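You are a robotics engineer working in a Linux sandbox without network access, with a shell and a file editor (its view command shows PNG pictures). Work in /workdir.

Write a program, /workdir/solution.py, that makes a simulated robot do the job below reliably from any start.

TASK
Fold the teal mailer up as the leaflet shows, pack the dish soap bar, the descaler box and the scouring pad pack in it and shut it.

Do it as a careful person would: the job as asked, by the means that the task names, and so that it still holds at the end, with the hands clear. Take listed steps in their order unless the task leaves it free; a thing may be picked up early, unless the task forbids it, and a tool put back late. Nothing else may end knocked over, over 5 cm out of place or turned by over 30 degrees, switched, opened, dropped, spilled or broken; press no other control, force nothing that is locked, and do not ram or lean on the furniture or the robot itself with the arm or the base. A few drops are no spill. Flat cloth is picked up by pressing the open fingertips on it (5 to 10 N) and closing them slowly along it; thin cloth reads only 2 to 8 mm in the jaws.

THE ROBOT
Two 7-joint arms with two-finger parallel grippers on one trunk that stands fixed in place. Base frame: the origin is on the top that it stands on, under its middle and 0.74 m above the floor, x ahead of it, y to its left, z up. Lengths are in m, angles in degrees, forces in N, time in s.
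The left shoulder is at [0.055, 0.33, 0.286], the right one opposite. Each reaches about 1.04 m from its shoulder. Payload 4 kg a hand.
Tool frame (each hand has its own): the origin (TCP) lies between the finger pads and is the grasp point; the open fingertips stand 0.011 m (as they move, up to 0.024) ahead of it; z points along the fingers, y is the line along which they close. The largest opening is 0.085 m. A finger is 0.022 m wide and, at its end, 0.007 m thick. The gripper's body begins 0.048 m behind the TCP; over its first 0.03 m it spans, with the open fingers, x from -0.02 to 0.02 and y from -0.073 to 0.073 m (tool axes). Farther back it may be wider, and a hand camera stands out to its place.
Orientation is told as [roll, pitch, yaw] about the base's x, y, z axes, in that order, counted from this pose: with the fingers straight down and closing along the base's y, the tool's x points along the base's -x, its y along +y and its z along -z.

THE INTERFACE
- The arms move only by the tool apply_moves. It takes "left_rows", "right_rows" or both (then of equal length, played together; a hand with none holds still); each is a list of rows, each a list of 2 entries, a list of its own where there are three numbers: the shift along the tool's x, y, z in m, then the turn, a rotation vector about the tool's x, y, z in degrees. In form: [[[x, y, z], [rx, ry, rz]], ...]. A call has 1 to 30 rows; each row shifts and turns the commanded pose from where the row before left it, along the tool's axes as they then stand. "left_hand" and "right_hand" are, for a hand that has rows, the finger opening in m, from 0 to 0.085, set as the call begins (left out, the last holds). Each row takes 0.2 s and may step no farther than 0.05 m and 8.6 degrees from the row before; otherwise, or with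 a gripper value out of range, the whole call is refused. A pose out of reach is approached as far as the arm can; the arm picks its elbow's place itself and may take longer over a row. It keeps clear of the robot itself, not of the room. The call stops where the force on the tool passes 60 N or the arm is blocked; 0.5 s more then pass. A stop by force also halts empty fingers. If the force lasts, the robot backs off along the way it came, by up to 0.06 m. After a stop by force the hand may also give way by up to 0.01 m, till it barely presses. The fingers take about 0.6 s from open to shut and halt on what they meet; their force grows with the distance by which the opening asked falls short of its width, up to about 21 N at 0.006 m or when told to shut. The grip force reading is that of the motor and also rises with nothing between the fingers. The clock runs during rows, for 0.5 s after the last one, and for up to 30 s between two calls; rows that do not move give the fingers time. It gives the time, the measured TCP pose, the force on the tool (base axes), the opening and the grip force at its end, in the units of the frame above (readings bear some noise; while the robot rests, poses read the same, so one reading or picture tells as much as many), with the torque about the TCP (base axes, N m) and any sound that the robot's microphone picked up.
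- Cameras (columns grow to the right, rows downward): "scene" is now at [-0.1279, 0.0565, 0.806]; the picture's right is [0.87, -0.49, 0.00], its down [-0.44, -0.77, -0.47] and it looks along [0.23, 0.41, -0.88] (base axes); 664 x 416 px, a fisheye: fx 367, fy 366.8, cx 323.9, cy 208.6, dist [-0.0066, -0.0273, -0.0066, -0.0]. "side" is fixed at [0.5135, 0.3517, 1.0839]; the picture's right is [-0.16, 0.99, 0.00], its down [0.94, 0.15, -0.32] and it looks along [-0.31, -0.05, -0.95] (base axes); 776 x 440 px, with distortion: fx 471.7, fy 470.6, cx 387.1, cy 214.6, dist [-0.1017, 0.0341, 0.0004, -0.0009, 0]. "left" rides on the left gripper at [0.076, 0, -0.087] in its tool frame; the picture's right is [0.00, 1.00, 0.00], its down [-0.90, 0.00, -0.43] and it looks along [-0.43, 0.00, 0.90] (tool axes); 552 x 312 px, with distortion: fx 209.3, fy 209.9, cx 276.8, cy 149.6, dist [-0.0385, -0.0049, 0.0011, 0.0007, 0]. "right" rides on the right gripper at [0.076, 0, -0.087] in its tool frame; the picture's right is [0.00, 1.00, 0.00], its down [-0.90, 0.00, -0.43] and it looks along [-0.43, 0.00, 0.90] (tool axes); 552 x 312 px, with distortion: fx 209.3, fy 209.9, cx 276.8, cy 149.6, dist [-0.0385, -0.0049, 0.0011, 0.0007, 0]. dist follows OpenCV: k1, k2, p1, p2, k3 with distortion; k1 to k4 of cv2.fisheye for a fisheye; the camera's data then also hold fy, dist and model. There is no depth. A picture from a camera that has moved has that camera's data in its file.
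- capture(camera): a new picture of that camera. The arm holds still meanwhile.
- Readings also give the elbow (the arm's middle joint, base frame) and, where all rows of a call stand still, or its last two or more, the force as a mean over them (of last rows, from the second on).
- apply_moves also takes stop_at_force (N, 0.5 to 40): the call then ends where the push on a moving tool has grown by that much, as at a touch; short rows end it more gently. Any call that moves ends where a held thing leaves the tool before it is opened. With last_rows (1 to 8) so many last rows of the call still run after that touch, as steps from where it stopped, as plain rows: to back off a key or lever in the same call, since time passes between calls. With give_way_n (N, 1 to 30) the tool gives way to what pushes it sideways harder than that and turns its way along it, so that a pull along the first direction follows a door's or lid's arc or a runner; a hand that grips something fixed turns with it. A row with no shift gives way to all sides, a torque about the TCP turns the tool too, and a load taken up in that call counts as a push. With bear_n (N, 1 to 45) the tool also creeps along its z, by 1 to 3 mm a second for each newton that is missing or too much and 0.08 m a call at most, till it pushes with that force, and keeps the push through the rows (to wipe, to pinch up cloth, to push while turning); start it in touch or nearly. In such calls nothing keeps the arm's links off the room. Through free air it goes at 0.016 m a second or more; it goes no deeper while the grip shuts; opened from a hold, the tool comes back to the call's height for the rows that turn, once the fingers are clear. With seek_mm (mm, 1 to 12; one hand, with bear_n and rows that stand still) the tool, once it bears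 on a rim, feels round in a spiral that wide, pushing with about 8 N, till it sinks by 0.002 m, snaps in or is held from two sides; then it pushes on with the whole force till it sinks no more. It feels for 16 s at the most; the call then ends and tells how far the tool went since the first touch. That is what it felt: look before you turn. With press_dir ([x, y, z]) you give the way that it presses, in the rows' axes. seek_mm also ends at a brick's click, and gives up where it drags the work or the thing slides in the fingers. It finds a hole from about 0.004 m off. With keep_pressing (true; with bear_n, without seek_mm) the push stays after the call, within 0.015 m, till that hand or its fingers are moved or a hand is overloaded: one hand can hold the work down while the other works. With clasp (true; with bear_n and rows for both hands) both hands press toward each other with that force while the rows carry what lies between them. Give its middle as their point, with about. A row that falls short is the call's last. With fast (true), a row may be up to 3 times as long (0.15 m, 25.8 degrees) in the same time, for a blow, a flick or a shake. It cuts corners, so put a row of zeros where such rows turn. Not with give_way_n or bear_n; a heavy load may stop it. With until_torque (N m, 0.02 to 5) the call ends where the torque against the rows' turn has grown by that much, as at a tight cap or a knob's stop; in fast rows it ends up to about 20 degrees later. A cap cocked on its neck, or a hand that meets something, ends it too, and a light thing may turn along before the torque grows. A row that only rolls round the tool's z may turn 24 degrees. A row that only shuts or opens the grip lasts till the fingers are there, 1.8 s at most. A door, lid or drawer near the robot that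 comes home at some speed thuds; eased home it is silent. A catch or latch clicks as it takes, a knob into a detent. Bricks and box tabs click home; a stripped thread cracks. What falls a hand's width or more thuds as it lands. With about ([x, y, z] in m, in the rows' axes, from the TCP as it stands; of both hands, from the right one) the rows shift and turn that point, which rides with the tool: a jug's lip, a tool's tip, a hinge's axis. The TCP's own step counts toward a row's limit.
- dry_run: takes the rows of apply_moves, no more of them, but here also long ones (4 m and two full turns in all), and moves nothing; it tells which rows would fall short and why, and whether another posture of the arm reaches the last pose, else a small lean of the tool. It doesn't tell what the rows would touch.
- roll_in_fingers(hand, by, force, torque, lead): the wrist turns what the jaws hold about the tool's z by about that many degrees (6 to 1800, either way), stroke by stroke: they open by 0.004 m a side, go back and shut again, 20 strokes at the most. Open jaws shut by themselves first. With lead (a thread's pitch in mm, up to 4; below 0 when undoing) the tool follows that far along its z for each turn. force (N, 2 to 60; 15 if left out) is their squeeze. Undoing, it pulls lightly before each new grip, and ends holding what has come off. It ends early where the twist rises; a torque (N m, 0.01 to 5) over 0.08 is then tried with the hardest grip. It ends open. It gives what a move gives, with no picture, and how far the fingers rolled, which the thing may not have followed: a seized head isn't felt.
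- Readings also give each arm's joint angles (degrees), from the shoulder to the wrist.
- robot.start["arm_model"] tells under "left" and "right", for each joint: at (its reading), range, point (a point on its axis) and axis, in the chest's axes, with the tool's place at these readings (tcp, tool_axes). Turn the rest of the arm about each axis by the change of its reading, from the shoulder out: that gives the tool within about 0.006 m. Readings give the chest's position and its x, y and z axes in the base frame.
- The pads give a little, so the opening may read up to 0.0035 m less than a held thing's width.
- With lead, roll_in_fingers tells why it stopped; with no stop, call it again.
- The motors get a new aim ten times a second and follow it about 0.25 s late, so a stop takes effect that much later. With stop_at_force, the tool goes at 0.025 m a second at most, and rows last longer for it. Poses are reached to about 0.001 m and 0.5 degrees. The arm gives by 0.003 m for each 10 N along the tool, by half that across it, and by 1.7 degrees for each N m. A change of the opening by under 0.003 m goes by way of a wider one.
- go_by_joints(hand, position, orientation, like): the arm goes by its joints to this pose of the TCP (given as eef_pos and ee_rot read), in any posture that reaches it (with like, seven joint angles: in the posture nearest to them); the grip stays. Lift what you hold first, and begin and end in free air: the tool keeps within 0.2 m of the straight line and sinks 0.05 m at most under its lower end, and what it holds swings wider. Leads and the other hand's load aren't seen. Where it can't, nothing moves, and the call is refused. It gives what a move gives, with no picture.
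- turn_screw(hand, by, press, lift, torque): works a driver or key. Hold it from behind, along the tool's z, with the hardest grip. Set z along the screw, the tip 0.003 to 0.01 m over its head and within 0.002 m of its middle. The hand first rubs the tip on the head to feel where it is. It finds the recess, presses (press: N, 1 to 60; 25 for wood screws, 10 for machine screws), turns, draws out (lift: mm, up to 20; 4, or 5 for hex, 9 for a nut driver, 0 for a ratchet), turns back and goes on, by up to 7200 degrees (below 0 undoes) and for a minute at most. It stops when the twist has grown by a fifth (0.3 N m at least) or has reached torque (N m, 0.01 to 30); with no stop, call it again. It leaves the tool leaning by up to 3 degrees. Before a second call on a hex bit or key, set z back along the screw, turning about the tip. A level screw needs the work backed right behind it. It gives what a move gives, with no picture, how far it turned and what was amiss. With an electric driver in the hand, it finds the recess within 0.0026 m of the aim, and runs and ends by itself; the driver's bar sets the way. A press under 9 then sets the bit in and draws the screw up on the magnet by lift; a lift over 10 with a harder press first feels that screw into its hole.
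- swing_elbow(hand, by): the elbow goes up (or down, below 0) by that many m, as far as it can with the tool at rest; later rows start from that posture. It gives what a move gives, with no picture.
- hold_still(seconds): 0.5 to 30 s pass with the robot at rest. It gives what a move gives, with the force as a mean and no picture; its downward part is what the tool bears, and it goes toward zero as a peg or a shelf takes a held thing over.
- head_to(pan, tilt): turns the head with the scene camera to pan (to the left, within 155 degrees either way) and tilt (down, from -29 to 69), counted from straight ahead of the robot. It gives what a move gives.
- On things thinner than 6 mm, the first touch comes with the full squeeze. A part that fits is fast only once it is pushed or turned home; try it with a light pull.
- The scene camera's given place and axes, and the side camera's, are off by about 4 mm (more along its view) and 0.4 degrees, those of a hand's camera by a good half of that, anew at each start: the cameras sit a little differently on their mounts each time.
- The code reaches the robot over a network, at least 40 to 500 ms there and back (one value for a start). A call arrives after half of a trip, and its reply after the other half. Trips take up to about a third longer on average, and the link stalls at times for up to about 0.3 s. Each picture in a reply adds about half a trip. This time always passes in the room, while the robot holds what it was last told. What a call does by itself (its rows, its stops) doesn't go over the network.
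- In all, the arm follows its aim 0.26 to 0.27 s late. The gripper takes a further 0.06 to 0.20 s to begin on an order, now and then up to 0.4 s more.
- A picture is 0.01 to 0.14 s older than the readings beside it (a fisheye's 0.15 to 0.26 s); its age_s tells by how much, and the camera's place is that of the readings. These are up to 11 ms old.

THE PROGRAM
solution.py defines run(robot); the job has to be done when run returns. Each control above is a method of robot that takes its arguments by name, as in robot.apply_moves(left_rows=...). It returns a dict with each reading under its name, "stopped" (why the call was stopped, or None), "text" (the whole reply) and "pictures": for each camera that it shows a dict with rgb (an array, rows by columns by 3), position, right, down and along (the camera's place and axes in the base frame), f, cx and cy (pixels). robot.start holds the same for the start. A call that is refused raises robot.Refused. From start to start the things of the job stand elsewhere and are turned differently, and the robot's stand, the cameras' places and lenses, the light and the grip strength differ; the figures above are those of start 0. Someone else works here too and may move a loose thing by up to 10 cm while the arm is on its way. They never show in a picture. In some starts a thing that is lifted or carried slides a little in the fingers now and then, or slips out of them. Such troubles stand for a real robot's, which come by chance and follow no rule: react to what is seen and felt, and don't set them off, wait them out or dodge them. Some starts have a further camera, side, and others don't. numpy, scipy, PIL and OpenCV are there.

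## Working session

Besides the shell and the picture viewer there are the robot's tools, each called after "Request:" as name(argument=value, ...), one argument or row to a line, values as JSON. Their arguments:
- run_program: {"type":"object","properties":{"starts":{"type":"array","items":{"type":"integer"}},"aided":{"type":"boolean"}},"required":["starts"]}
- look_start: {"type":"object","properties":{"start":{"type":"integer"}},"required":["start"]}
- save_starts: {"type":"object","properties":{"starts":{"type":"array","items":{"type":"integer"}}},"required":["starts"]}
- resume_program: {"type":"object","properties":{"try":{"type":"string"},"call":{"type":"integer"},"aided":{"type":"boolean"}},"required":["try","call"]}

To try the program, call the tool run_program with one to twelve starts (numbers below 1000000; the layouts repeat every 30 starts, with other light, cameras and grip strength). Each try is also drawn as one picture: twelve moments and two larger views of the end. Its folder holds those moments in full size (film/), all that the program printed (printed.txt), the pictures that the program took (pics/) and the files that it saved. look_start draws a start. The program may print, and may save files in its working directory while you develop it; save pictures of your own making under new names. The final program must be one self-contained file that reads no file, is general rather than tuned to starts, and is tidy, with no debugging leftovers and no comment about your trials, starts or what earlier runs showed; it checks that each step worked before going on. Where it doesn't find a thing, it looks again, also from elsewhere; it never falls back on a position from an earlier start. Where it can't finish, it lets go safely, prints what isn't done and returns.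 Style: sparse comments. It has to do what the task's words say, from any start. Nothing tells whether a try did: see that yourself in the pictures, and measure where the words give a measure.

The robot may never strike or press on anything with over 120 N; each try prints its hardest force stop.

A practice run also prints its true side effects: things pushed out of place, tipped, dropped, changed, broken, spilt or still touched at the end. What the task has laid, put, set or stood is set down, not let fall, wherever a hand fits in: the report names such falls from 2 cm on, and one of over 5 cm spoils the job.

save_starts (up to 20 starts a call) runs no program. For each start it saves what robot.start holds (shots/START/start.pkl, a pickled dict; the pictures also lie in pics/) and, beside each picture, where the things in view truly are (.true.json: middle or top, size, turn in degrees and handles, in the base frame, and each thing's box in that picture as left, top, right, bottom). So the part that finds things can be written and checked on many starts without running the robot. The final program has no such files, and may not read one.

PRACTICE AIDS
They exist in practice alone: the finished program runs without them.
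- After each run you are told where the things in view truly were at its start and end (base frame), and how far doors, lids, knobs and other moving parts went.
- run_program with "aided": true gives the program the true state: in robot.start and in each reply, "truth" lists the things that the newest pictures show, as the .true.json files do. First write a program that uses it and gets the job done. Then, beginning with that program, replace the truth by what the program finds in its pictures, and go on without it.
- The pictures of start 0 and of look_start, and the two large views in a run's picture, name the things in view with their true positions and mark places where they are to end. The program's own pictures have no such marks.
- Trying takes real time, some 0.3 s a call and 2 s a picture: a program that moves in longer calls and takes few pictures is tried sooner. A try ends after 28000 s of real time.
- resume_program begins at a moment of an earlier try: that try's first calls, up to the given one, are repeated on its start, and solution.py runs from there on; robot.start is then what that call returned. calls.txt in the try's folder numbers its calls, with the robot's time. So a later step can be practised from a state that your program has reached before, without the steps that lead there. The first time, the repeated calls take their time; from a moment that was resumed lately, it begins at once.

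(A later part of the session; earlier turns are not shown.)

```bash
cd /workdir && cat dev/cf && N=12 dev/cf 114 131 142 145 146 149 129 133 140 121 128 136 | cut -c1-200
```

```text
#!/bin/bash
# compact log of the newest run of each start
for s in "$@"; do d=$(ls -d /workdir/runs/*_start$s | tail -1); echo "## $s"; grep -v '^  see\|^ see\|^set_up\|^carry\|^drag\|^==\| #[0-9]* t\|^held\|^[0-9]*$\|^table\|^found\|click\|>>.*left the tool\|REFUSED\|^[a-z0-9. ]* [0-9.]*$' $d/log.txt | cut -c1-150 | uniq -c | tail -n ${N:-14}; done
## 114
      1 rake l
      3 packing the dish soap bar: the dish soap bar is not where it was
      1 rake l
      1 DONE 1436.7
## 131
      1    >> left hand out of reach, approached as far as the arm can: row 6 (row 6: the arm would meet the robot's body; short by 0.005 m and 0.0 degrees)
      1 rake l
      1 aside di 4 23 -9
      1 DONE 1660.8
## 142
      4 lost dish soap bar
      1 rake r
     11 lost dish soap bar
      1 DONE 1610.8
## 145
      1 packing the dish soap bar: the fingers met something above the dish soap bar
      1 rake l
      1 aside di 6 63 -2
      1    >> left hand out of reach, approached as far as the arm can: row 2 (row 2: the arm would meet the robot's body; short by 0.005 m and 0.0 degrees)
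      1 packing the scouring pad pack: the left arm fell short of its aim
      1    >> left hand out of reach, approached as far as the arm can: row 1 (row 1: the arm would meet the robot's body; short by 0.005 m and 0.0 degrees)
      1 packing the scouring pad pack: the left arm fell short of its aim
      1 rake l
      1 DONE 1491.8
## 146
      1 folding the ears in: the mailer is not in sight
      1 rake r
      2 packing the scouring pad pack: the scouring pad pack does not go into the mailer
      1 DONE 1861.0
## 149
      5 lost dish soap bar
      1 lost nut
      1 packing the dish soap bar: the dish soap bar is not where it was
      1 rake l
      1 packing the dish soap bar: the dish soap bar is not where it was
      1 packing the descaler box: the fingers did not get hold of the descaler box
      1 rake r
      1 DONE 2152.8
## 129
      1 DONE 1395.7
## 133
      1 folding the ears in: the mailer is not in sight
      1 packing the descaler box: the fingers did not get hold of the descaler box
      1 DONE 1572.8
## 140
      1 DONE 1479.6
## 121
      1 packing the dish soap bar: no free way for the right arm
      1 rake r
      1 DONE 1708.8
## 128
      1 packing the scouring pad pack: stopped in row 30 (right hand): the held thing left the tool; the commanded pose is now the measured one
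      2 packing the scouring pad pack: the scouring pad pack does not go into the mailer
      1 lost scouring pad pack
      1 DONE 1755.9
## 136
      1 DONE 1464.5
```

View /workdir/runs/079_start149/film.png

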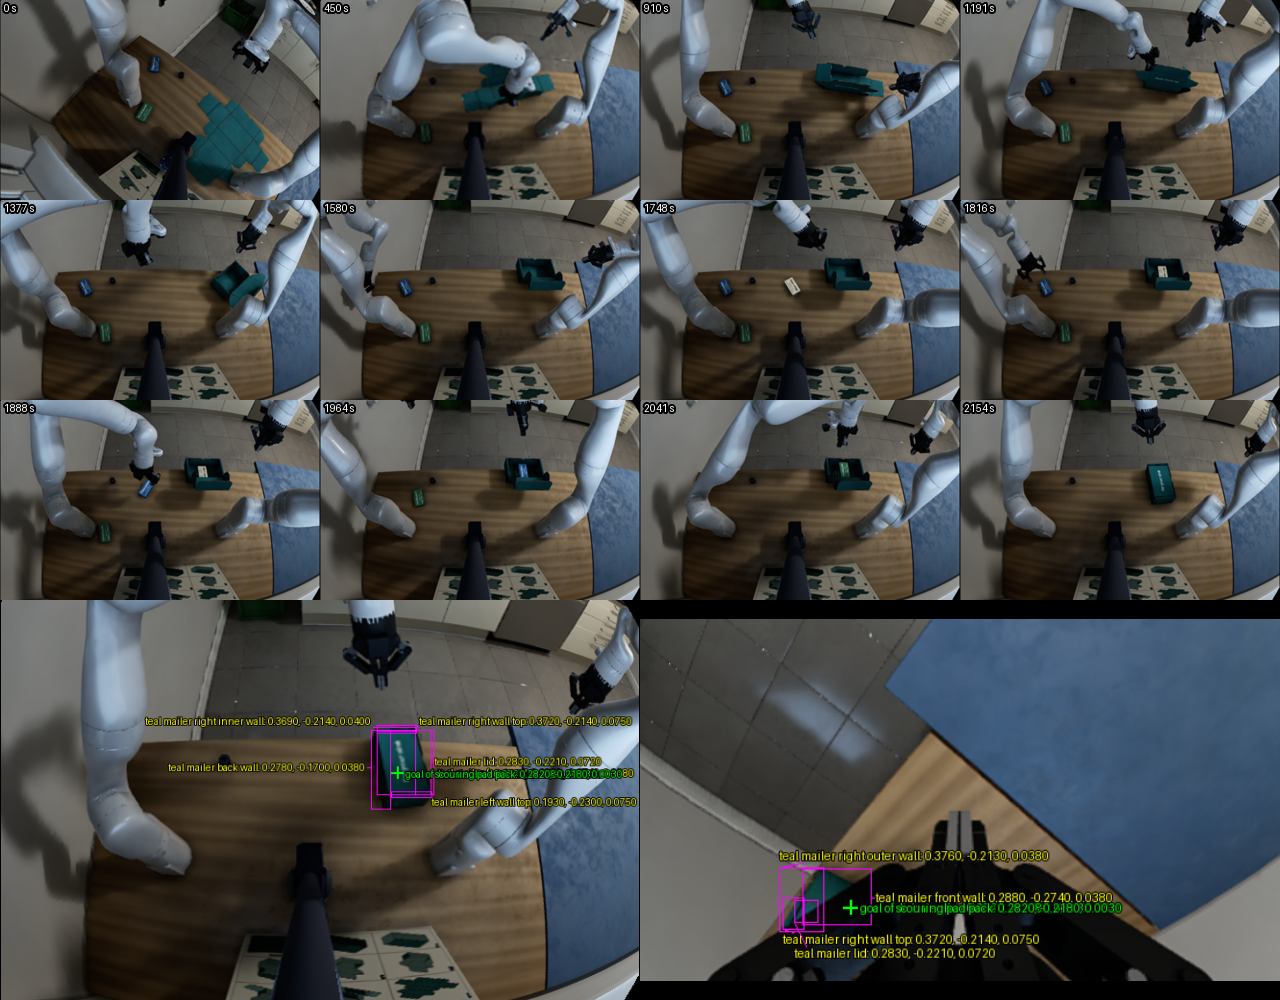

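```bash
cd /workdir && cat src/c_steps.py | head -c 29500
```

```text
# ---------------------------------------------------------------- the steps, as poses in the mailer's frame

def panel(name, folds):
    return Mailer(ORIGIN, folds).frames()[name]


def pushing(out, aside, tilt, turn, w, z, lean, high=0):
    """Shut fingers that lean towards the heading out and push the other way with their narrow side, so high above the tip."""
    way, across = vec(cos(out), sin(out)), np.abs(vec(sin(out), cos(out)))
    return hand_at((*(w * way + aside * across), z), lean * way + tilt * across, out + turn, (-0.011 * cos(turn), 0, TIP - high / 1000))


def wall_path(sv, lean, *style):
    """Pushes the front or back wall far past square, and lets it come back. The front one is first scooped up."""
    def arc(fold):
        return 52.5 + 57 * cos(fold) + 1.5 * sin(fold), 1.5 + 57 * sin(fold) - 1.5 * cos(fold), np.interp(fold, [50, 100, 140], leans)

    leans = (max(20, lean), lean, lean) if sv < 0 else (55, 35, lean)
    rise = [arc(a) for a in range(50, 95, 10)]
    if sv < 0:
        rise = [(145, 30, 35, 16), (145, -8, 35, 16), (123, -9, 35, 16)]
        rise += [(52.5 + 70.5 * cos(a), 72 * sin(a), max(35 - a / 3, lean), 16) for a in range(0, 95, 10)]
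    return [np.array([pushing(90 * sv, *style, *stop) for stop in stops])
            for stops in (rise + [arc(a) for a in range(100, 141, 8)], map(arc, (125, 110, 90, 70, 55)))]


def swung(u, camera, fold, r):
    return hand_at((u, 52.5 + r * cos(fold), 1.5 + r * sin(fold)), (0, np.interp(fold, [60, 90, 150], [30, 0, -24])), camera)


def back_path(u, camera):
    """Scoops the overhanging tuck up, lifts it and swings it over the front."""
    under = hand_at([(u, v, z) for v, z in ((305, 8), (305, -20), (286, -20), (278, 0), (268, 45), (262, 60))],
                    (0, 35), camera, (0, -0.03 * cos(camera), 0.019))
    return (under, np.array([swung(u, camera, a, 199) for a in range(25, 91, 13)]),
            np.array([swung(u, camera, a, 205) for a in np.linspace(90, 138, 7)]))


def ear_path(s, sv, ear, wall, give, camera):
    """Pushes an ear far past square, so that it springs back to square. Low and rising at first, or its corner digs in."""
    def pose(fold, r=37, out=0):
        z, lean = np.interp(fold, [5, 60, 100], [17, 31, 28]), np.interp(fold, [5, 45], [52.5, 58])
        tilt, aside = np.interp(fold, [0, 40, 90, 150], [wall, 89, 89, give]), sv * np.interp(fold, [0, 60, 90, 140], [12, 0, 0, -8])
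        normal = vec(s * sin(fold), sv * cos(fold), 0)
        point = vec(s * (90 + out + r * cos(fold)), sv * (52.5 + z * cos(tilt) / sin(tilt) - r * sin(fold)), z)
        return poke(point + 1.5 * normal, normal, (lean * s * cos(aside), lean * sin(aside)), camera)

    return (np.array([pose(ear - 22, 42, out=45), pose(ear - 22, 42)] + [pose(a) for a in np.linspace(ear - 5, 160, 15)]),
            np.array([pose(110), pose(75), pose(75, out=70)]))


def side_path(s, turn):
    """Reaches under a side's raised end, stands the outer wall up, rolls the inner one in and withdraws."""
    def pull(w, z, lean):
        return hand_at((s * w, -10, z), (s * lean, -14), 90 - 90 * s + turn, (0.011 * cos(turn), 0, TIP))

    rise = [(w, z, 35, 16) for w, z in ((265, 45), (265, 28), (238, 28), (236, 38), (229, 56), (220, 73), (206, 91), (190, 105))]
    stand = [(w, z, 30) for w, z in ((160, 100), (135, 86), (112, 91), (93.4, 93.5))]
    stand = [pushing(90 - 90 * s, -15, 0, turn, *stop) for stop in rise + stand]
    roll = [pull(*p) for p in ((104, 110, 15), (80, 114, 8), (62, 100, 0), (48, 80, 0), (54, 58, 0), (65, 38, -4),
                               (76, 30, -7), (79, 28, -8))]
    return tuple(map(np.array, (stand, roll, [roll[5], roll[4], pull(52, 80, 0), pull(60, 115, 0)])))


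def upright_paths(s):
    """Ways to push the back wall upright from behind."""
    return np.array([[poke((s * 48, v, 55), vec(0, 1, 0), (0, 40), camera) for v in (115, 52.5)] for camera in (90, 0, 180)])


def ear_holds(s):
    """Pinches of an open back ear, which keep the back wall upright while a fingertip bears on the flat side."""
    return np.array([hand_at((118 * s, 52.5, 4.5 + 11 * sin(lean)), (lean * s, 0), 90 - 90 * s) for lean in (40, 45)])


def lock_path(s):
    """Straddles the half rolled side with open fingers and goes down over it."""
    return np.array([hand_at((s * w, -4, z), (s * lean, lean / 4 - 12), 270, (0, -s * 0.025, 0.021))
                     for w, z, lean in ((175, 56, 38), (140, 56, 38), (97, 56, 30), (97, 50, 10), (115, 36, 0), (115, 14, 0))])


def tuck_grip(folds, u, slant, camera):
    return panel("tuck", folds) @ frame((u / 1000, 0.247, 0), rot([0, 0, -slant])) @ hand_at(ORIGIN, (0, 90), camera)


def open_path(lid, tuck, *grip):
    """Takes the upright lid over backwards by its tuck, which creases that, and lets both come to rest."""
    return [np.array([tuck_grip({"back": 86, "lid": lid, "tuck": tuck}, *grip) for lid, tuck in angles])
            for angles in (np.linspace((lid, tuck), (-105, 132), 20), np.linspace((-105, 132), (-58, 72), 7))]


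def wing_path(s, folds, camera):
    def pose(fold, r=46):
        normal = vec(s * sin(fold), 0, -cos(fold))
        return poke(vec(s * (82 + r * cos(fold)), 185, r * sin(fold)) + 1.5 * normal, normal, (s * 50, 20), camera)

    sheet = panel("lid", folds)
    return (sheet @ np.array([pose(-20, 90), pose(-40, 62)] + [pose(a) for a in np.linspace(-20, 175, 16)]),
            sheet @ np.array([pose(130), pose(100), pose(75, 50), pose(65, 90)]))


def shut_path(lid, tuck, camera, width=0.06):
    """Open fingers ride on the lid's front corner and lead the tuck in; then the rear one presses the lid home."""
    def on(name, v, lid, tuck=0):
        return 1000 * apply(panel(name, {"back": 87, "lid": lid, "tuck": tuck}), [[0.03, v / 1000, -0.0015]])[0]

    def finger(rear):
        return (0, (1 if rear else -1) * -cos(camera) * (width / 2 + 0.001), 0.019)

    def astride(lid, tuck):
        front = on("tuck", 269, lid, tuck)
        rear = on("lid", 227 + 42 * cos(tuck) - np.sqrt((1000 * width) ** 2 - (42 * sin(tuck)) ** 2), lid)
        return hand_at(front, (0, min(40, -heading((rear - front)[1:]))), camera, finger(False))

    half = max(35, lid + 3)
    bending = [(lid + (half - lid) * t, tuck + (112 - tuck) * sin(90 * t)) for t in np.linspace(0, 1, 7)]
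    lead = [astride(*folds) for folds in [(lid - 15, tuck), *bending, *np.linspace((half, 112), (63, 110), 4)[1:]]]
    press = [hand_at(on("lid", v, lid), (0, lean), camera, finger(True))
             for v, lid, lean in ((170, 68, -8), (179, 68, 8), (179, 69, 33), (179, 80, 22), (179, 90, 11), (179, 96, 9))]
    return np.array([frame([0, 0.02 * (lid < 0), 0.03]) @ lead[0], *lead]), np.array(press)


def braces():
    """Ways to keep the mailer from sliding forward under the closing lid."""
    poses = np.array([poke((12, -54, 30), vec(0, -1, 0), (lean * cos(way), lean * sin(way)), way + turn)
                      for lean in (46, 58) for way in range(-150, -29, 20) for turn in (90, 180, 270)])
    return poses[clearance_to_points(apply(poses, HAND[:, :3]), Mailer(ORIGIN, {"front": 90}).cloud(), 2) > 0.003]


GRASPS = np.array([hand_at((-0.4 * lean, 0, 3 + 11 * abs(sin(lean))), (lean, 0), 0, (0, 0, 0.022))
                   for lean in (0, 7, -7, 14, -14, 24, -24, 35, -35, 45, -45)])
HOVER = frame([0, 0, -0.08])


def wall_folds(name, angle, ear):
    return {name: angle, (name + " ear", 1): ear, (name + " ear", -1): ear}


def side_folds(s, *angles):
    return {(name, s): angle for name, angle in zip(("side", "top", "inner"), angles)}


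class Job(Bench):
    def push_wall(self, hand, push, withdraw, sv):
        self.reach(hand, push)
        self.trace(hand, push, 0.01)
        self.arms.wait(hand, 20, bear_n=14, press_dir=(vec(0, -sv * sin(35), -cos(35)) @ push[-1, :3, :3]).tolist())
        self.note("over", "scene")
        self.trace(hand, withdraw)

    def raise_front(self):
        paths = [wall_path(-1, lean, 35 * s, tilt * s, turn) for lean, tilt in ((0, 0), (0, 20), (28, 0), (28, 15))
                 for s in (1, -1) for turn in (0, 180)]
        shapes = [{"front": a} for a in range(10, 150, 15)]
        hand, (pick,), hold = self.set_up([[np.vstack(path) for path in paths]], pressing([(-65, 38, 3), (65, 38, 3)], shapes),
                                          shapes, lambda places: True, flat=True)
        self.hold_down(other(hand), hold)
        self.push_wall(hand, *paths[pick], -1)

    def raise_back(self):
        arms, folds = self.arms, self.mailer.folds
        grips = [(u, camera) for u in (0, -45, 45) for camera in (0, 180)]
        pushes = [wall_path(1, 0, u, tilt, 0) for u, tilt in ((0, 0), (-45, 0), (45, 0), (-45, -20), (45, 20))]
        shapes = [{"front": 86, "back": a, "lid": 10} for a in range(2, 150, 8)]
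        holds = pressing([(-158, 0, 3), (158, 0, 3)], shapes)
        hand, picks, hold = self.set_up(
            [[np.vstack(back_path(*grip)) for grip in grips], [np.vstack(path) for path in pushes]], holds, shapes,
            lambda places: self.beyond(apply(lying(places), [(-0.055, 0.262, 0), (0.055, 0.262, 0)])).min(-1) > 0)
        (u, camera), (under, lift, over) = grips[picks[0]], back_path(*grips[picks[0]])
        self.hold_down(other(hand), hold)
        if folds["back"] < 58:
            if folds["back"] + folds["lid"] < 20:
                self.reach(hand, np.vstack([under, lift, over]), 0.06)
                if not self.trace(hand, under[1:3], 0.004, stop_at_force=6):
                    raise Trouble("no way under the tuck")
                self.trace(hand, under[3:], 0.01)
                self.grip_card(hand)
            else:
                lift = lift[-1:]
                self.pinch(hand, np.vstack([[tuck_grip(folds, u, 0, camera)], over]))
            self.trace(hand, [*lift, *over], 0.03, 5)
            arms.wait(hand, 8)
            self.note("pulled", "scene")
            self.trace(hand, over[::-1], 0.02)
            arms.wait(hand, 3, 0.04)
            arms.back_off(hand, 0.062)
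            self.mailer = self.mailer.bent({"back": 73, "lid": 3, "tuck": -8})
        self.push_wall(hand, *pushes[picks[1]], 1)

    def set_up_held(self, *stages, shapes=({},)):
        hand, picks, _ = self.set_up([[np.vstack(path) for path in stage] for stage in stages], HANDLES, shapes)
        return hand, [stage[i] for stage, i in zip(stages, picks)]

    def fold_ears(self, s):
        back, front = (min(self.mailer.folds[name, s], -10) for name in ("back ear", "front ear"))
        hand, paths = self.set_up_held([ear_path(s, 1, back, self.mailer.folds["back"], 82, camera) for camera in (270, 90)],
                                       [ear_path(s, -1, front, 90, 90, 270)])
        for name, (push, withdraw) in zip(("back ear", "front ear"), paths):
            if self.mailer.folds[name, s] < 60:
                self.reach(hand, push)
                if not self.trace(hand, push, 0.015, 8, stop_at_force=9):
                    self.trace(hand, push[4::-1])
                    raise Trouble(f"the {name} jams")
                self.arms.wait(hand, 8)
                self.trace(hand, withdraw, 0.02)
                self.mailer = self.mailer.bent({(name, s): 90})

    def roll_side(self, s):
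        hand, ((stand, roll, withdraw),) = self.set_up_held([side_path(s, turn) for turn in (0, 180)], shapes=[{("side", s): 10}])
        self.reach(hand, np.vstack([stand, roll]))
        level = np.linalg.inv(self.mailer.frame) @ self.arms.aim[self.holder]
        self.trace(hand, stand[:2], 0.01)
        edge = frame([-s * 0.0934, 0, 0])
        self.trace(self.holder, [edge @ frame(ORIGIN, rot([0, -7 * s, 0])) @ np.linalg.inv(edge) @ level] * 2, angle=2)
        self.note("tilted", hand)
        self.trace(hand, stand[2:3], 0.01)
        self.trace(self.holder, [level], angle=2)
        self.trace(hand, stand[3:8], 0.01)
        self.note("lifted", "scene")
        self.trace(hand, stand[8:], 0.01)
        self.arms.wait(hand, 5)
        self.note("stood", "scene")
        self.trace(hand, roll, 0.01, 4)
        self.arms.wait(hand, 8)
        self.note("rolled", hand)
        self.trace(hand, withdraw)

    def hold_by_ear(self, hand, hold):
        self.let_go()
        self.pinch(hand, [hold], (0, 0.009, 0))
        self.holder, self.hold = hand, hold
        self.mailer = self.mailer.bent({"back": 88}, 5)
        for grip in (0.008, 0):
            self.arms.wait(hand, 7, grip, bear_n=14, keep_pressing=True, press_dir=(-hold[2, :3]).tolist())

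    def lock_side(self, s):
        """The tabs latch only with the back wall upright, and until one side is locked it takes a hand to keep it so."""
        arms, lock, uprights = self.arms, lock_path(s), upright_paths(s)
        if self.mailer.folds["back ear", -s] < 45 and len(self.failed) % 3 < 2:
            hand, _, hold = self.set_up([[lock]], ear_holds(-s))
            self.hold_by_ear(other(hand), hold)
        else:
            hand, (pick, _), _ = self.set_up([uprights, [lock]], HANDLES)
            self.reach(hand, uprights[pick])
            self.trace(hand, uprights[pick], 0.006)
            arms.wait(hand)
            self.trace(hand, uprights[pick, :1])
            self.mailer = self.mailer.bent({"back": 86}, 5)
        self.press_side(hand, lock)

    def press_side(self, hand, lock):
        arms = self.arms
        self.reach(hand, lock, 0.05)
        self.trace(hand, lock[1:-1], 0.01, 4)
        arms.wait(hand, 4, 0.018)
        clicks = arms.clicks
        self.trace(hand, lock[-1:], 0.005)
        for push, grip in ((6, None), (6, 0.008), (6, None), (18, None), (32, None), (43, None)):
            along = self.mailer.axes[:, 0]
            centred = frame(0.0004 * (arms.force(hand) @ along) * along) @ arms.aim[hand]
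            arms.play(hand, [centred] * 10, grip, bear_n=push)
            self.note("g%.1f z%.1f" % (arms.opening(hand) * 1000, arms.pose(hand)[2, 3] * 1000 - 24), *["scene"][:grip is not None])
            if arms.clicks > clicks or push > 6 and arms.opening(hand) > 0.0105:
                break
        arms.wait(hand, 3, 0.025)
        arms.ease(hand)
        arms.back_off(hand, 0.08)

    def awkwardness(self, s):
        """What it would cost to begin with this side."""
        rolling = self.plan([[np.vstack(side_path(s, turn)) for turn in (0, 180)]], HANDLES, [{("side", s): 10}])
        return min(rolling.cost, 500) + min(self.plan([[lock_path(s)]], ear_holds(-s)).cost, 500)

    def open_lid(self):
        arms, folds = self.arms, self.mailer.folds
        paths = [open_path(folds["lid"], folds["tuck"], u, slant, camera)
                 for u, slant in ((-45, -20), (0, 0), (45, 20)) for camera in (0, 180)]
        hand, ((over, back),) = self.set_up_held(paths, shapes=[{"lid": -100, "tuck": 100}])
        self.pinch(hand, np.vstack([over, back]))
        self.trace(hand, over)
        arms.wait(hand, 10)
        self.trace(hand, back)
        arms.wait(hand, 3, 0.05)
        arms.back_off(hand, 0.062)

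    def ways_to_take(self, hand, name, lean=90):
        """The poses in which a hand can take a thing, and the grasp that each is."""
        holds = np.repeat(GRASPS[-GRASPS[:, 2, 2] > cos(lean)], 2, 0)
        poses = lying(self.things[name].place + vec(0, 0, np.resize([0, 180], len(holds)))) @ holds
        fits = self.room_to_grasp(hand, poses, name) > 0
        return poses[fits], holds[fits]

    def room_to_grasp(self, hand, poses, name):
        points = self.obstacles(name)
        centres, room = self.arms.shape(hand, np.stack([poses @ HOVER, poses], -3))
        tips = apply(poses, [(0, 0.033, 0.01), (0, -0.033, 0.01)])
        return np.min([room.min(-1), clearance_to_points(centres, points, 4).min(-1), clearance_to_points(tips, points),
                       clearance_to_points(tips, POSTS) - 0.04], 0)

    def find_again(self, hand, name, tolerance):
        """Tells how a thing, seen from near by, is displaced from where it was thought to be."""
        expected = self.things[name].place
        if not self.find(name, [self.view("scene"), self.view(hand)]):
            raise Trouble(f"the {name} has gone")
        moved = self.things[name].place - expected
        moved[2] = wrap(2 * moved[2]) / 2
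        if norm(moved * [1, 1, 0.001]) > tolerance:
            raise Trouble(f"the {name} is not where it was")
        return lying(expected + moved) @ np.linalg.inv(lying(expected))

    def grasp(self, hand, name, path):
        arms = self.arms
        self.come(hand, np.array([path[0] @ HOVER, *path]), 0.066)
        arms.approach(hand, path[0] @ HOVER, 0.066)
        pose = self.find_again(hand, name, 0.02) @ path[0]
        arms.follow(hand, [pose @ frame([0, 0, -0.03])], 0.02)
        arms.follow(hand, [pose], 0.005, stop_at_force=5)
        if arms.aim[hand][2, 3] > pose[2, 3] + 0.005:
            raise Trouble(f"the fingers met something above the {name}")
        arms.wait(hand, 4, 0)
        if abs(arms.opening(hand) - GOODS[name][1]) > 0.008:
            raise Trouble(f"the fingers did not get hold of the {name}")

    def take(self, hand, name, path):
        """Picks a thing up and carries it along a path."""
        self.grasp(hand, name, path)
        del self.things[name]
        self.arms.shift(hand, 0.012 * UP)
        self.arms.follow(hand, path[1:-1], 0.022, 8)

    def set_down(self, hand, name, pose):
        arms = self.arms
        arms.follow(hand, [frame(-0.004 * UP) @ pose], 0.002, stop_at_force=3)
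        if not arms.holds(hand):
            raise Trouble(f"the {name} slipped out of the fingers")
        arms.wait(hand, 3, arms.opening(hand) + 0.013)
        arms.back_off(hand, 0.1)

    def ways_to_rake(self, name):
        """Yields cost, hand, path and whether it pulls by an end or pushes with a fingertip."""
        thing, points = self.things[name], self.obstacles(name)
        taken = cKDTree(np.vstack([self.mailer.cloud(above=-1), self.clutter(name)]))
        both_ways = lying(thing.place + [0 * UP, 180 * UP])[:, None]
        pulls = np.concatenate([both_ways @ frame([end, 0, 0]) @ GRASPS for end in (0.034, -0.034)]).reshape(-1, 4, 4)
        for side, length in np.ndindex(4, 5):
            out = vec(cos(90 * side), sin(90 * side), 0)
            way = thing.frame[:3, :3] @ out * -(0.06 + 0.04 * length)
            swept = thing.cloud() + np.linspace(0 * way, way, 6)[:, None]
            gaps = np.array([taken.query(swept)[0] - 0.012, norm(swept[..., None, :] - POSTS).min(-1) - 0.055, self.on_table(swept)]).min(-1)
            free = np.maximum(gaps, np.minimum(gaps - gaps[:, :1] + 0.008, 0.002))[:, 1:].min()
            awkward = np.min([cramped(self.room_to_grasp(hand, frame(way) @ both_ways @ GRASPS, name)) + 300 * GRASPS[:, 2, 2] for hand in HANDS])
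            awkward = min(awkward, 500 * norm((thing.place + way)[:2] - (0.3, 0.15)))
            pushes = thing.frame @ pointing([out * (500 * thing.size + 17) + 3 * UP], (15, 27, 38, 48), 20)[1 - side % 2::2]
            pushes[:, 2, 3] += np.abs(pushes[:, 2, :2]) @ [0.011, 0.005]
            pushes[:, :3, 3] += np.outer(0.022 * np.minimum(pushes[:, :3, 2] @ unit(way), 0), unit(way))
            for hand in HANDS:
                for starts, slack, space in ((pushes, 0.01, free), (pulls, 0, np.minimum(self.room_to_grasp(hand, pulls, name), free))):
                    paths = frame([0 * way, way + slack * unit(way)]) @ starts[:, None]
                    centres, room = self.arms.shape(hand, paths)
                    cost = cramped(np.minimum(np.minimum(room, clearance_to_points(centres, points, 4 * (not slack))).min(-1), space)) + 20 * starts[:, 2, 2]
                    yield cost.min() + awkward + 3 * length, hand, paths[cost.argmin()], starts is pulls

    def rake(self, name):
        """Slides a thing that no hand can lift towards where one can."""
        arms = self.arms
        cost, hand, path, pull = min(self.ways_to_rake(name), key=lambda way: way[0])
        if cost == np.inf:
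            raise NoRoom(f"no way to take the {name}")
        self.let_go()
        if pull:
            self.grasp(hand, name, path)
            arms.shift(hand, (path[1] - path[0])[:3, 3], 0.005, stop_at_force=8)
            self.set_down(hand, name, arms.aim[hand])
        else:
            self.come(hand, path)
            self.find_again(hand, name, 0.006)
            arms.approach(hand, frame(0.025 * UP) @ path[0])
            arms.follow(hand, path, 0.005, stop_at_force=6)

    def move_aside(self, name):
        """Lays a thing where it is out of the mailer's way and easy to take."""
        self.let_go()
        thing = self.things[name]
        spots = vec(*np.meshgrid(np.arange(0, 0.7, 0.03), np.arange(-0.2, 0.7, 0.03), range(0, 360, 30))).reshape(-1, 3)
        taken = np.vstack([self.mailer.cloud(above=-1), self.clutter(name)])
        spots = spots[(self.on_table(spots) > 0.07) & (cKDTree(taken[:, :2]).query(spots[:, :2])[0] > 0.08)]
        spots = spots[np.max([self.room_to_grasp(hand, lying(spots + turn * UP) @ GRASPS[0], name) for hand in HANDS for turn in (0, 180)], 0) > 0.02]
        shunned = self.things.get(self.wanted, self.mailer).place
        merit = -norm(spots[:, :2] - (0.3, 0)) if name == self.wanted else np.minimum(norm((spots - shunned)[:, :2]), 0.35 if self.wanted else 0.6)
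        spots = spots[np.argsort(0.2 * norm((spots - thing.place)[:, :2]) - merit)]
        for hand in HANDS:
            for start, hold in zip(*self.ways_to_take(hand, name)):
                fits = spots[self.room_to_grasp(hand, lying(spots) @ hold, name) > 0.015][:60:5]
                i, path = self.haul_path(hand, [start] * len(fits), lying(fits) @ hold, name)
                if path is not None:
                    self.take(hand, name, path)
                    self.set_down(hand, name, path[-1])
                    self.things[name] = Thing(fits[i], thing.size)
                    return self.cleared.add(name)
        self.rake(name)

    def pack(self, name):
        arms, thing, self.wanted = self.arms, self.things[name], name
        spot = frame(self.stack().size * UP, rot([0, 0, -90]))
        ways = {hand: self.ways_to_take(hand, name, 25) for hand in HANDS}
        for hand in sorted(HANDS, key=lambda h: ways[h][0][:, 2, 2].min(initial=0)):
            starts, holds = ways[hand]
            if len(holds):
                self.set_up([[frame([0.1 * UP, 0 * UP]) @ end for end in spot @ holds]], hands=[hand])
                i, path = self.haul_path(hand, starts, self.mailer.frame @ spot @ holds, name)
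                if path is not None:
                    break
        else:
            return self.move_aside(name)
        self.let_go()
        self.take(hand, name, path)
        hold, good = self.see_held(hand, name, holds[i])
        self.see(carried=[good])
        end = spot @ hold
        for v in (0, -0.003, 0.003, -0.006, 0.006):
            self.trace(hand, [frame([0, v, 0.085 - spot[2, 3]]) @ end] * 2)
            self.trace(hand, [frame([0, v, 0.004]) @ end], 0.004, stop_at_force=3)
            if arms.aim[hand][2, 3] < end[2, 3] + 0.015:
                break
        else:
            arms.follow(hand, path[-2:0:-1], 0.03, 8)
            raise Trouble(f"the {name} does not go into the mailer")
        arms.shift(hand, self.mailer.axes @ [0, 0.005, 0.001], 0.002)
        self.set_down(hand, name, self.mailer.frame @ frame([0, v + 0.005, 0]) @ end)

    def fold_wing(self, s):
        folds = self.mailer.folds
        paths = [wing_path(s, folds, camera) for camera in (0, 180)]
        holds = np.array([tuck_grip(folds, -s * 35, -s * slant, camera) for slant in (0, 15, 28) for camera in (0, 180)])
        hand, (pick,), hold = self.set_up([[np.vstack(path) for path in paths]], holds)
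        push, withdraw = paths[pick]
        self.let_go()
        self.pinch(other(hand), [hold])
        self.holder, self.hold = other(hand), hold
        self.reach(hand, push)
        self.trace(hand, push, 0.012, 8)
        self.arms.wait(hand, 10)
        self.trace(hand, withdraw, 0.02)

    def shut(self):
        arms, lid, tuck = self.arms, self.mailer.folds["lid"], self.mailer.folds["tuck"]
        paths = [shut_path(lid, tuck, camera) for camera in (0, 180)]
        if lid > 55 and tuck > 85:
            paths = [(press[2] @ frame([[0, 0, -0.02], ORIGIN]), press[2:]) for _, press in paths]
        stages = [[np.vstack(path) for path in paths]]
        stay = (lambda places: (self.mailer.distance(places) < 0.001) & (self.footing(places, 45, [-5]) > 0)) if lid > 0 else None
        try:
            hand, (pick,), hold = self.set_up(stages, braces(), suits=stay)
            self.let_go()
            self.brace(other(hand), hold)
        except NoRoom:
            hand, (pick,), _ = self.set_up(stages, suits=stay)
            self.let_go()
        lead, press = paths[pick]
        self.reach(hand, np.vstack([lead, press]), 0.06)
        self.trace(hand, lead, 0.008, 3)
        arms.wait(hand, 8)
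        self.note("led", hand)
        self.trace(hand, press[:-3], 0.004, 4)
        self.note("turned", hand)
        self.trace(hand, press[-3:], 0.003, stop_at_force=10)
        arms.wait(hand, 15, bear_n=14)
        self.note("pressed %.4f" % (arms.pose(hand)[2, 3] - TIP), hand)
        arms.ease(hand)
        arms.shift(hand, 0.08 * UP, 0.008)
        self.let_go()

    def make_room(self):
        """Takes what lies nearest away from the good that is to be packed, or else from the mailer."""
        wanted = self.things.get(self.wanted)
        if wanted and norm((wanted.place - self.mailer.place)[:2]) < 0.45:
            return self.set_up([[HANDLES[1:2]]], suits=lambda places: norm((places - wanted.place)[..., :2]) > 0.48)
        names = self.things.keys() & GOODS.keys() - self.cleared - {self.wanted}
        if not names:
            raise Trouble("there is no room for it")
        cloud = cKDTree(wanted.cloud() if wanted else self.mailer.cloud(above=-1))
        self.move_aside(min(names, key=lambda name: cloud.query(self.things[name].cloud())[0].min()))

    def attempt(self, act, wanted):
        try:
            act()
            self.mailer = self.mailer.bent(wanted)
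        except NoRoom:
            self.make_room()

    def free_hands(self):
        self.manages(self.release, self.worker)
        self.manages(self.let_go)

    def do(self, what, act, done, *outcomes):
        """Acts and looks, till the step is done. The outcomes are the folds that may result, the wanted one first."""
        self.doing, self.failed, self.arms.barred, self.arms.clicks = what, [], [], 0
        wanted = outcomes[0] if outcomes else {}
        for attempt in range(8):
            went_well = self.manages(self.attempt, act, wanted)
            near = self.arms.pose(self.worker)[:3, 3] * [1, 1, 0]
            if not went_well:
                self.free_hands()
            if attempt == 4:
                self.things.pop(self.wanted, None)
            self.stand_back(self.worker, outcomes)
            self.survey(outcomes, first=[near])
            if done(self.mailer.folds):
                self.mailer = self.mailer.bent(wanted)
                return
            self.failed.append(self.mailer)
        raise Trouble("it failed again and again")

    def latched(self, s):
        """A side is locked if it clicked, or else if it has stayed square after two presses."""
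        square = sum(mailer.folds["side", s] > 78 for mailer in [*self.failed[-1:], self.mailer])
        return square + self.arms.clicks >= 2

    def blank_is_free(self, folds=None):
        blank = cKDTree(self.mailer.cloud(above=-1))
        return all(blank.query(self.things[name].cloud())[0].min() > 0.006 for name in GOODS)

    def work(self):
        self.take_stock()
        if not self.blank_is_free():
            self.do("clearing the blank", self.make_room, self.blank_is_free)
        self.do("raising the front wall", self.raise_front, lambda folds: folds["front"] > 72,
                *(wall_folds("front", front, -front / 7) for front in (84, 45, 0)))
        self.do("raising the back wall", self.raise_back, lambda folds: folds["back"] > 68,
                *(wall_folds("back", back, -back / 14) | {"lid": back / 30, "tuck": -back / 9} for back in (80, 45, 0)))
        self.mailer = self.mailer.bent({"back": 80}, 5)
        for s in sorted((1, -1), key=self.awkwardness):
            ears = ("back ear", s), ("front ear", s)
            flat, rolled, locked = side_folds(s, 0, 0, 0), side_folds(s, 50, 35, 60), side_folds(s, 90, 82, 97)
            self.do("folding the ears in", lambda: self.fold_ears(s), lambda folds: min(map(folds.get, ears)) > 60,
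                    *(dict(zip(ears, angles)) for angles in ((88, 88), (88, -12), (-6, 88), (-6, -12))))
            self.do("rolling a side", lambda: self.roll_side(s), lambda folds: folds["side", s] > 30,
                    rolled, side_folds(s, 0, 0, 45), flat)
            self.do("locking a side", lambda: self.lock_side(s), lambda folds: self.latched(s), locked, rolled)
        self.do("creasing the tuck", self.open_lid, lambda folds: folds["lid"] < -35 and folds["tuck"] > 50,
                {"lid": -57, "tuck": 70}, {"lid": -20, "tuck": 30}, {"lid": 4, "tuck": -8})
        self.mailer = self.mailer.bent({"back": 83.5}, 0)
        for s in (1, -1):
            self.do("folding a wing in", lambda: self.fold_wing(s), lambda folds: folds["wing", s] > 75,
                    {("wing", s):
```

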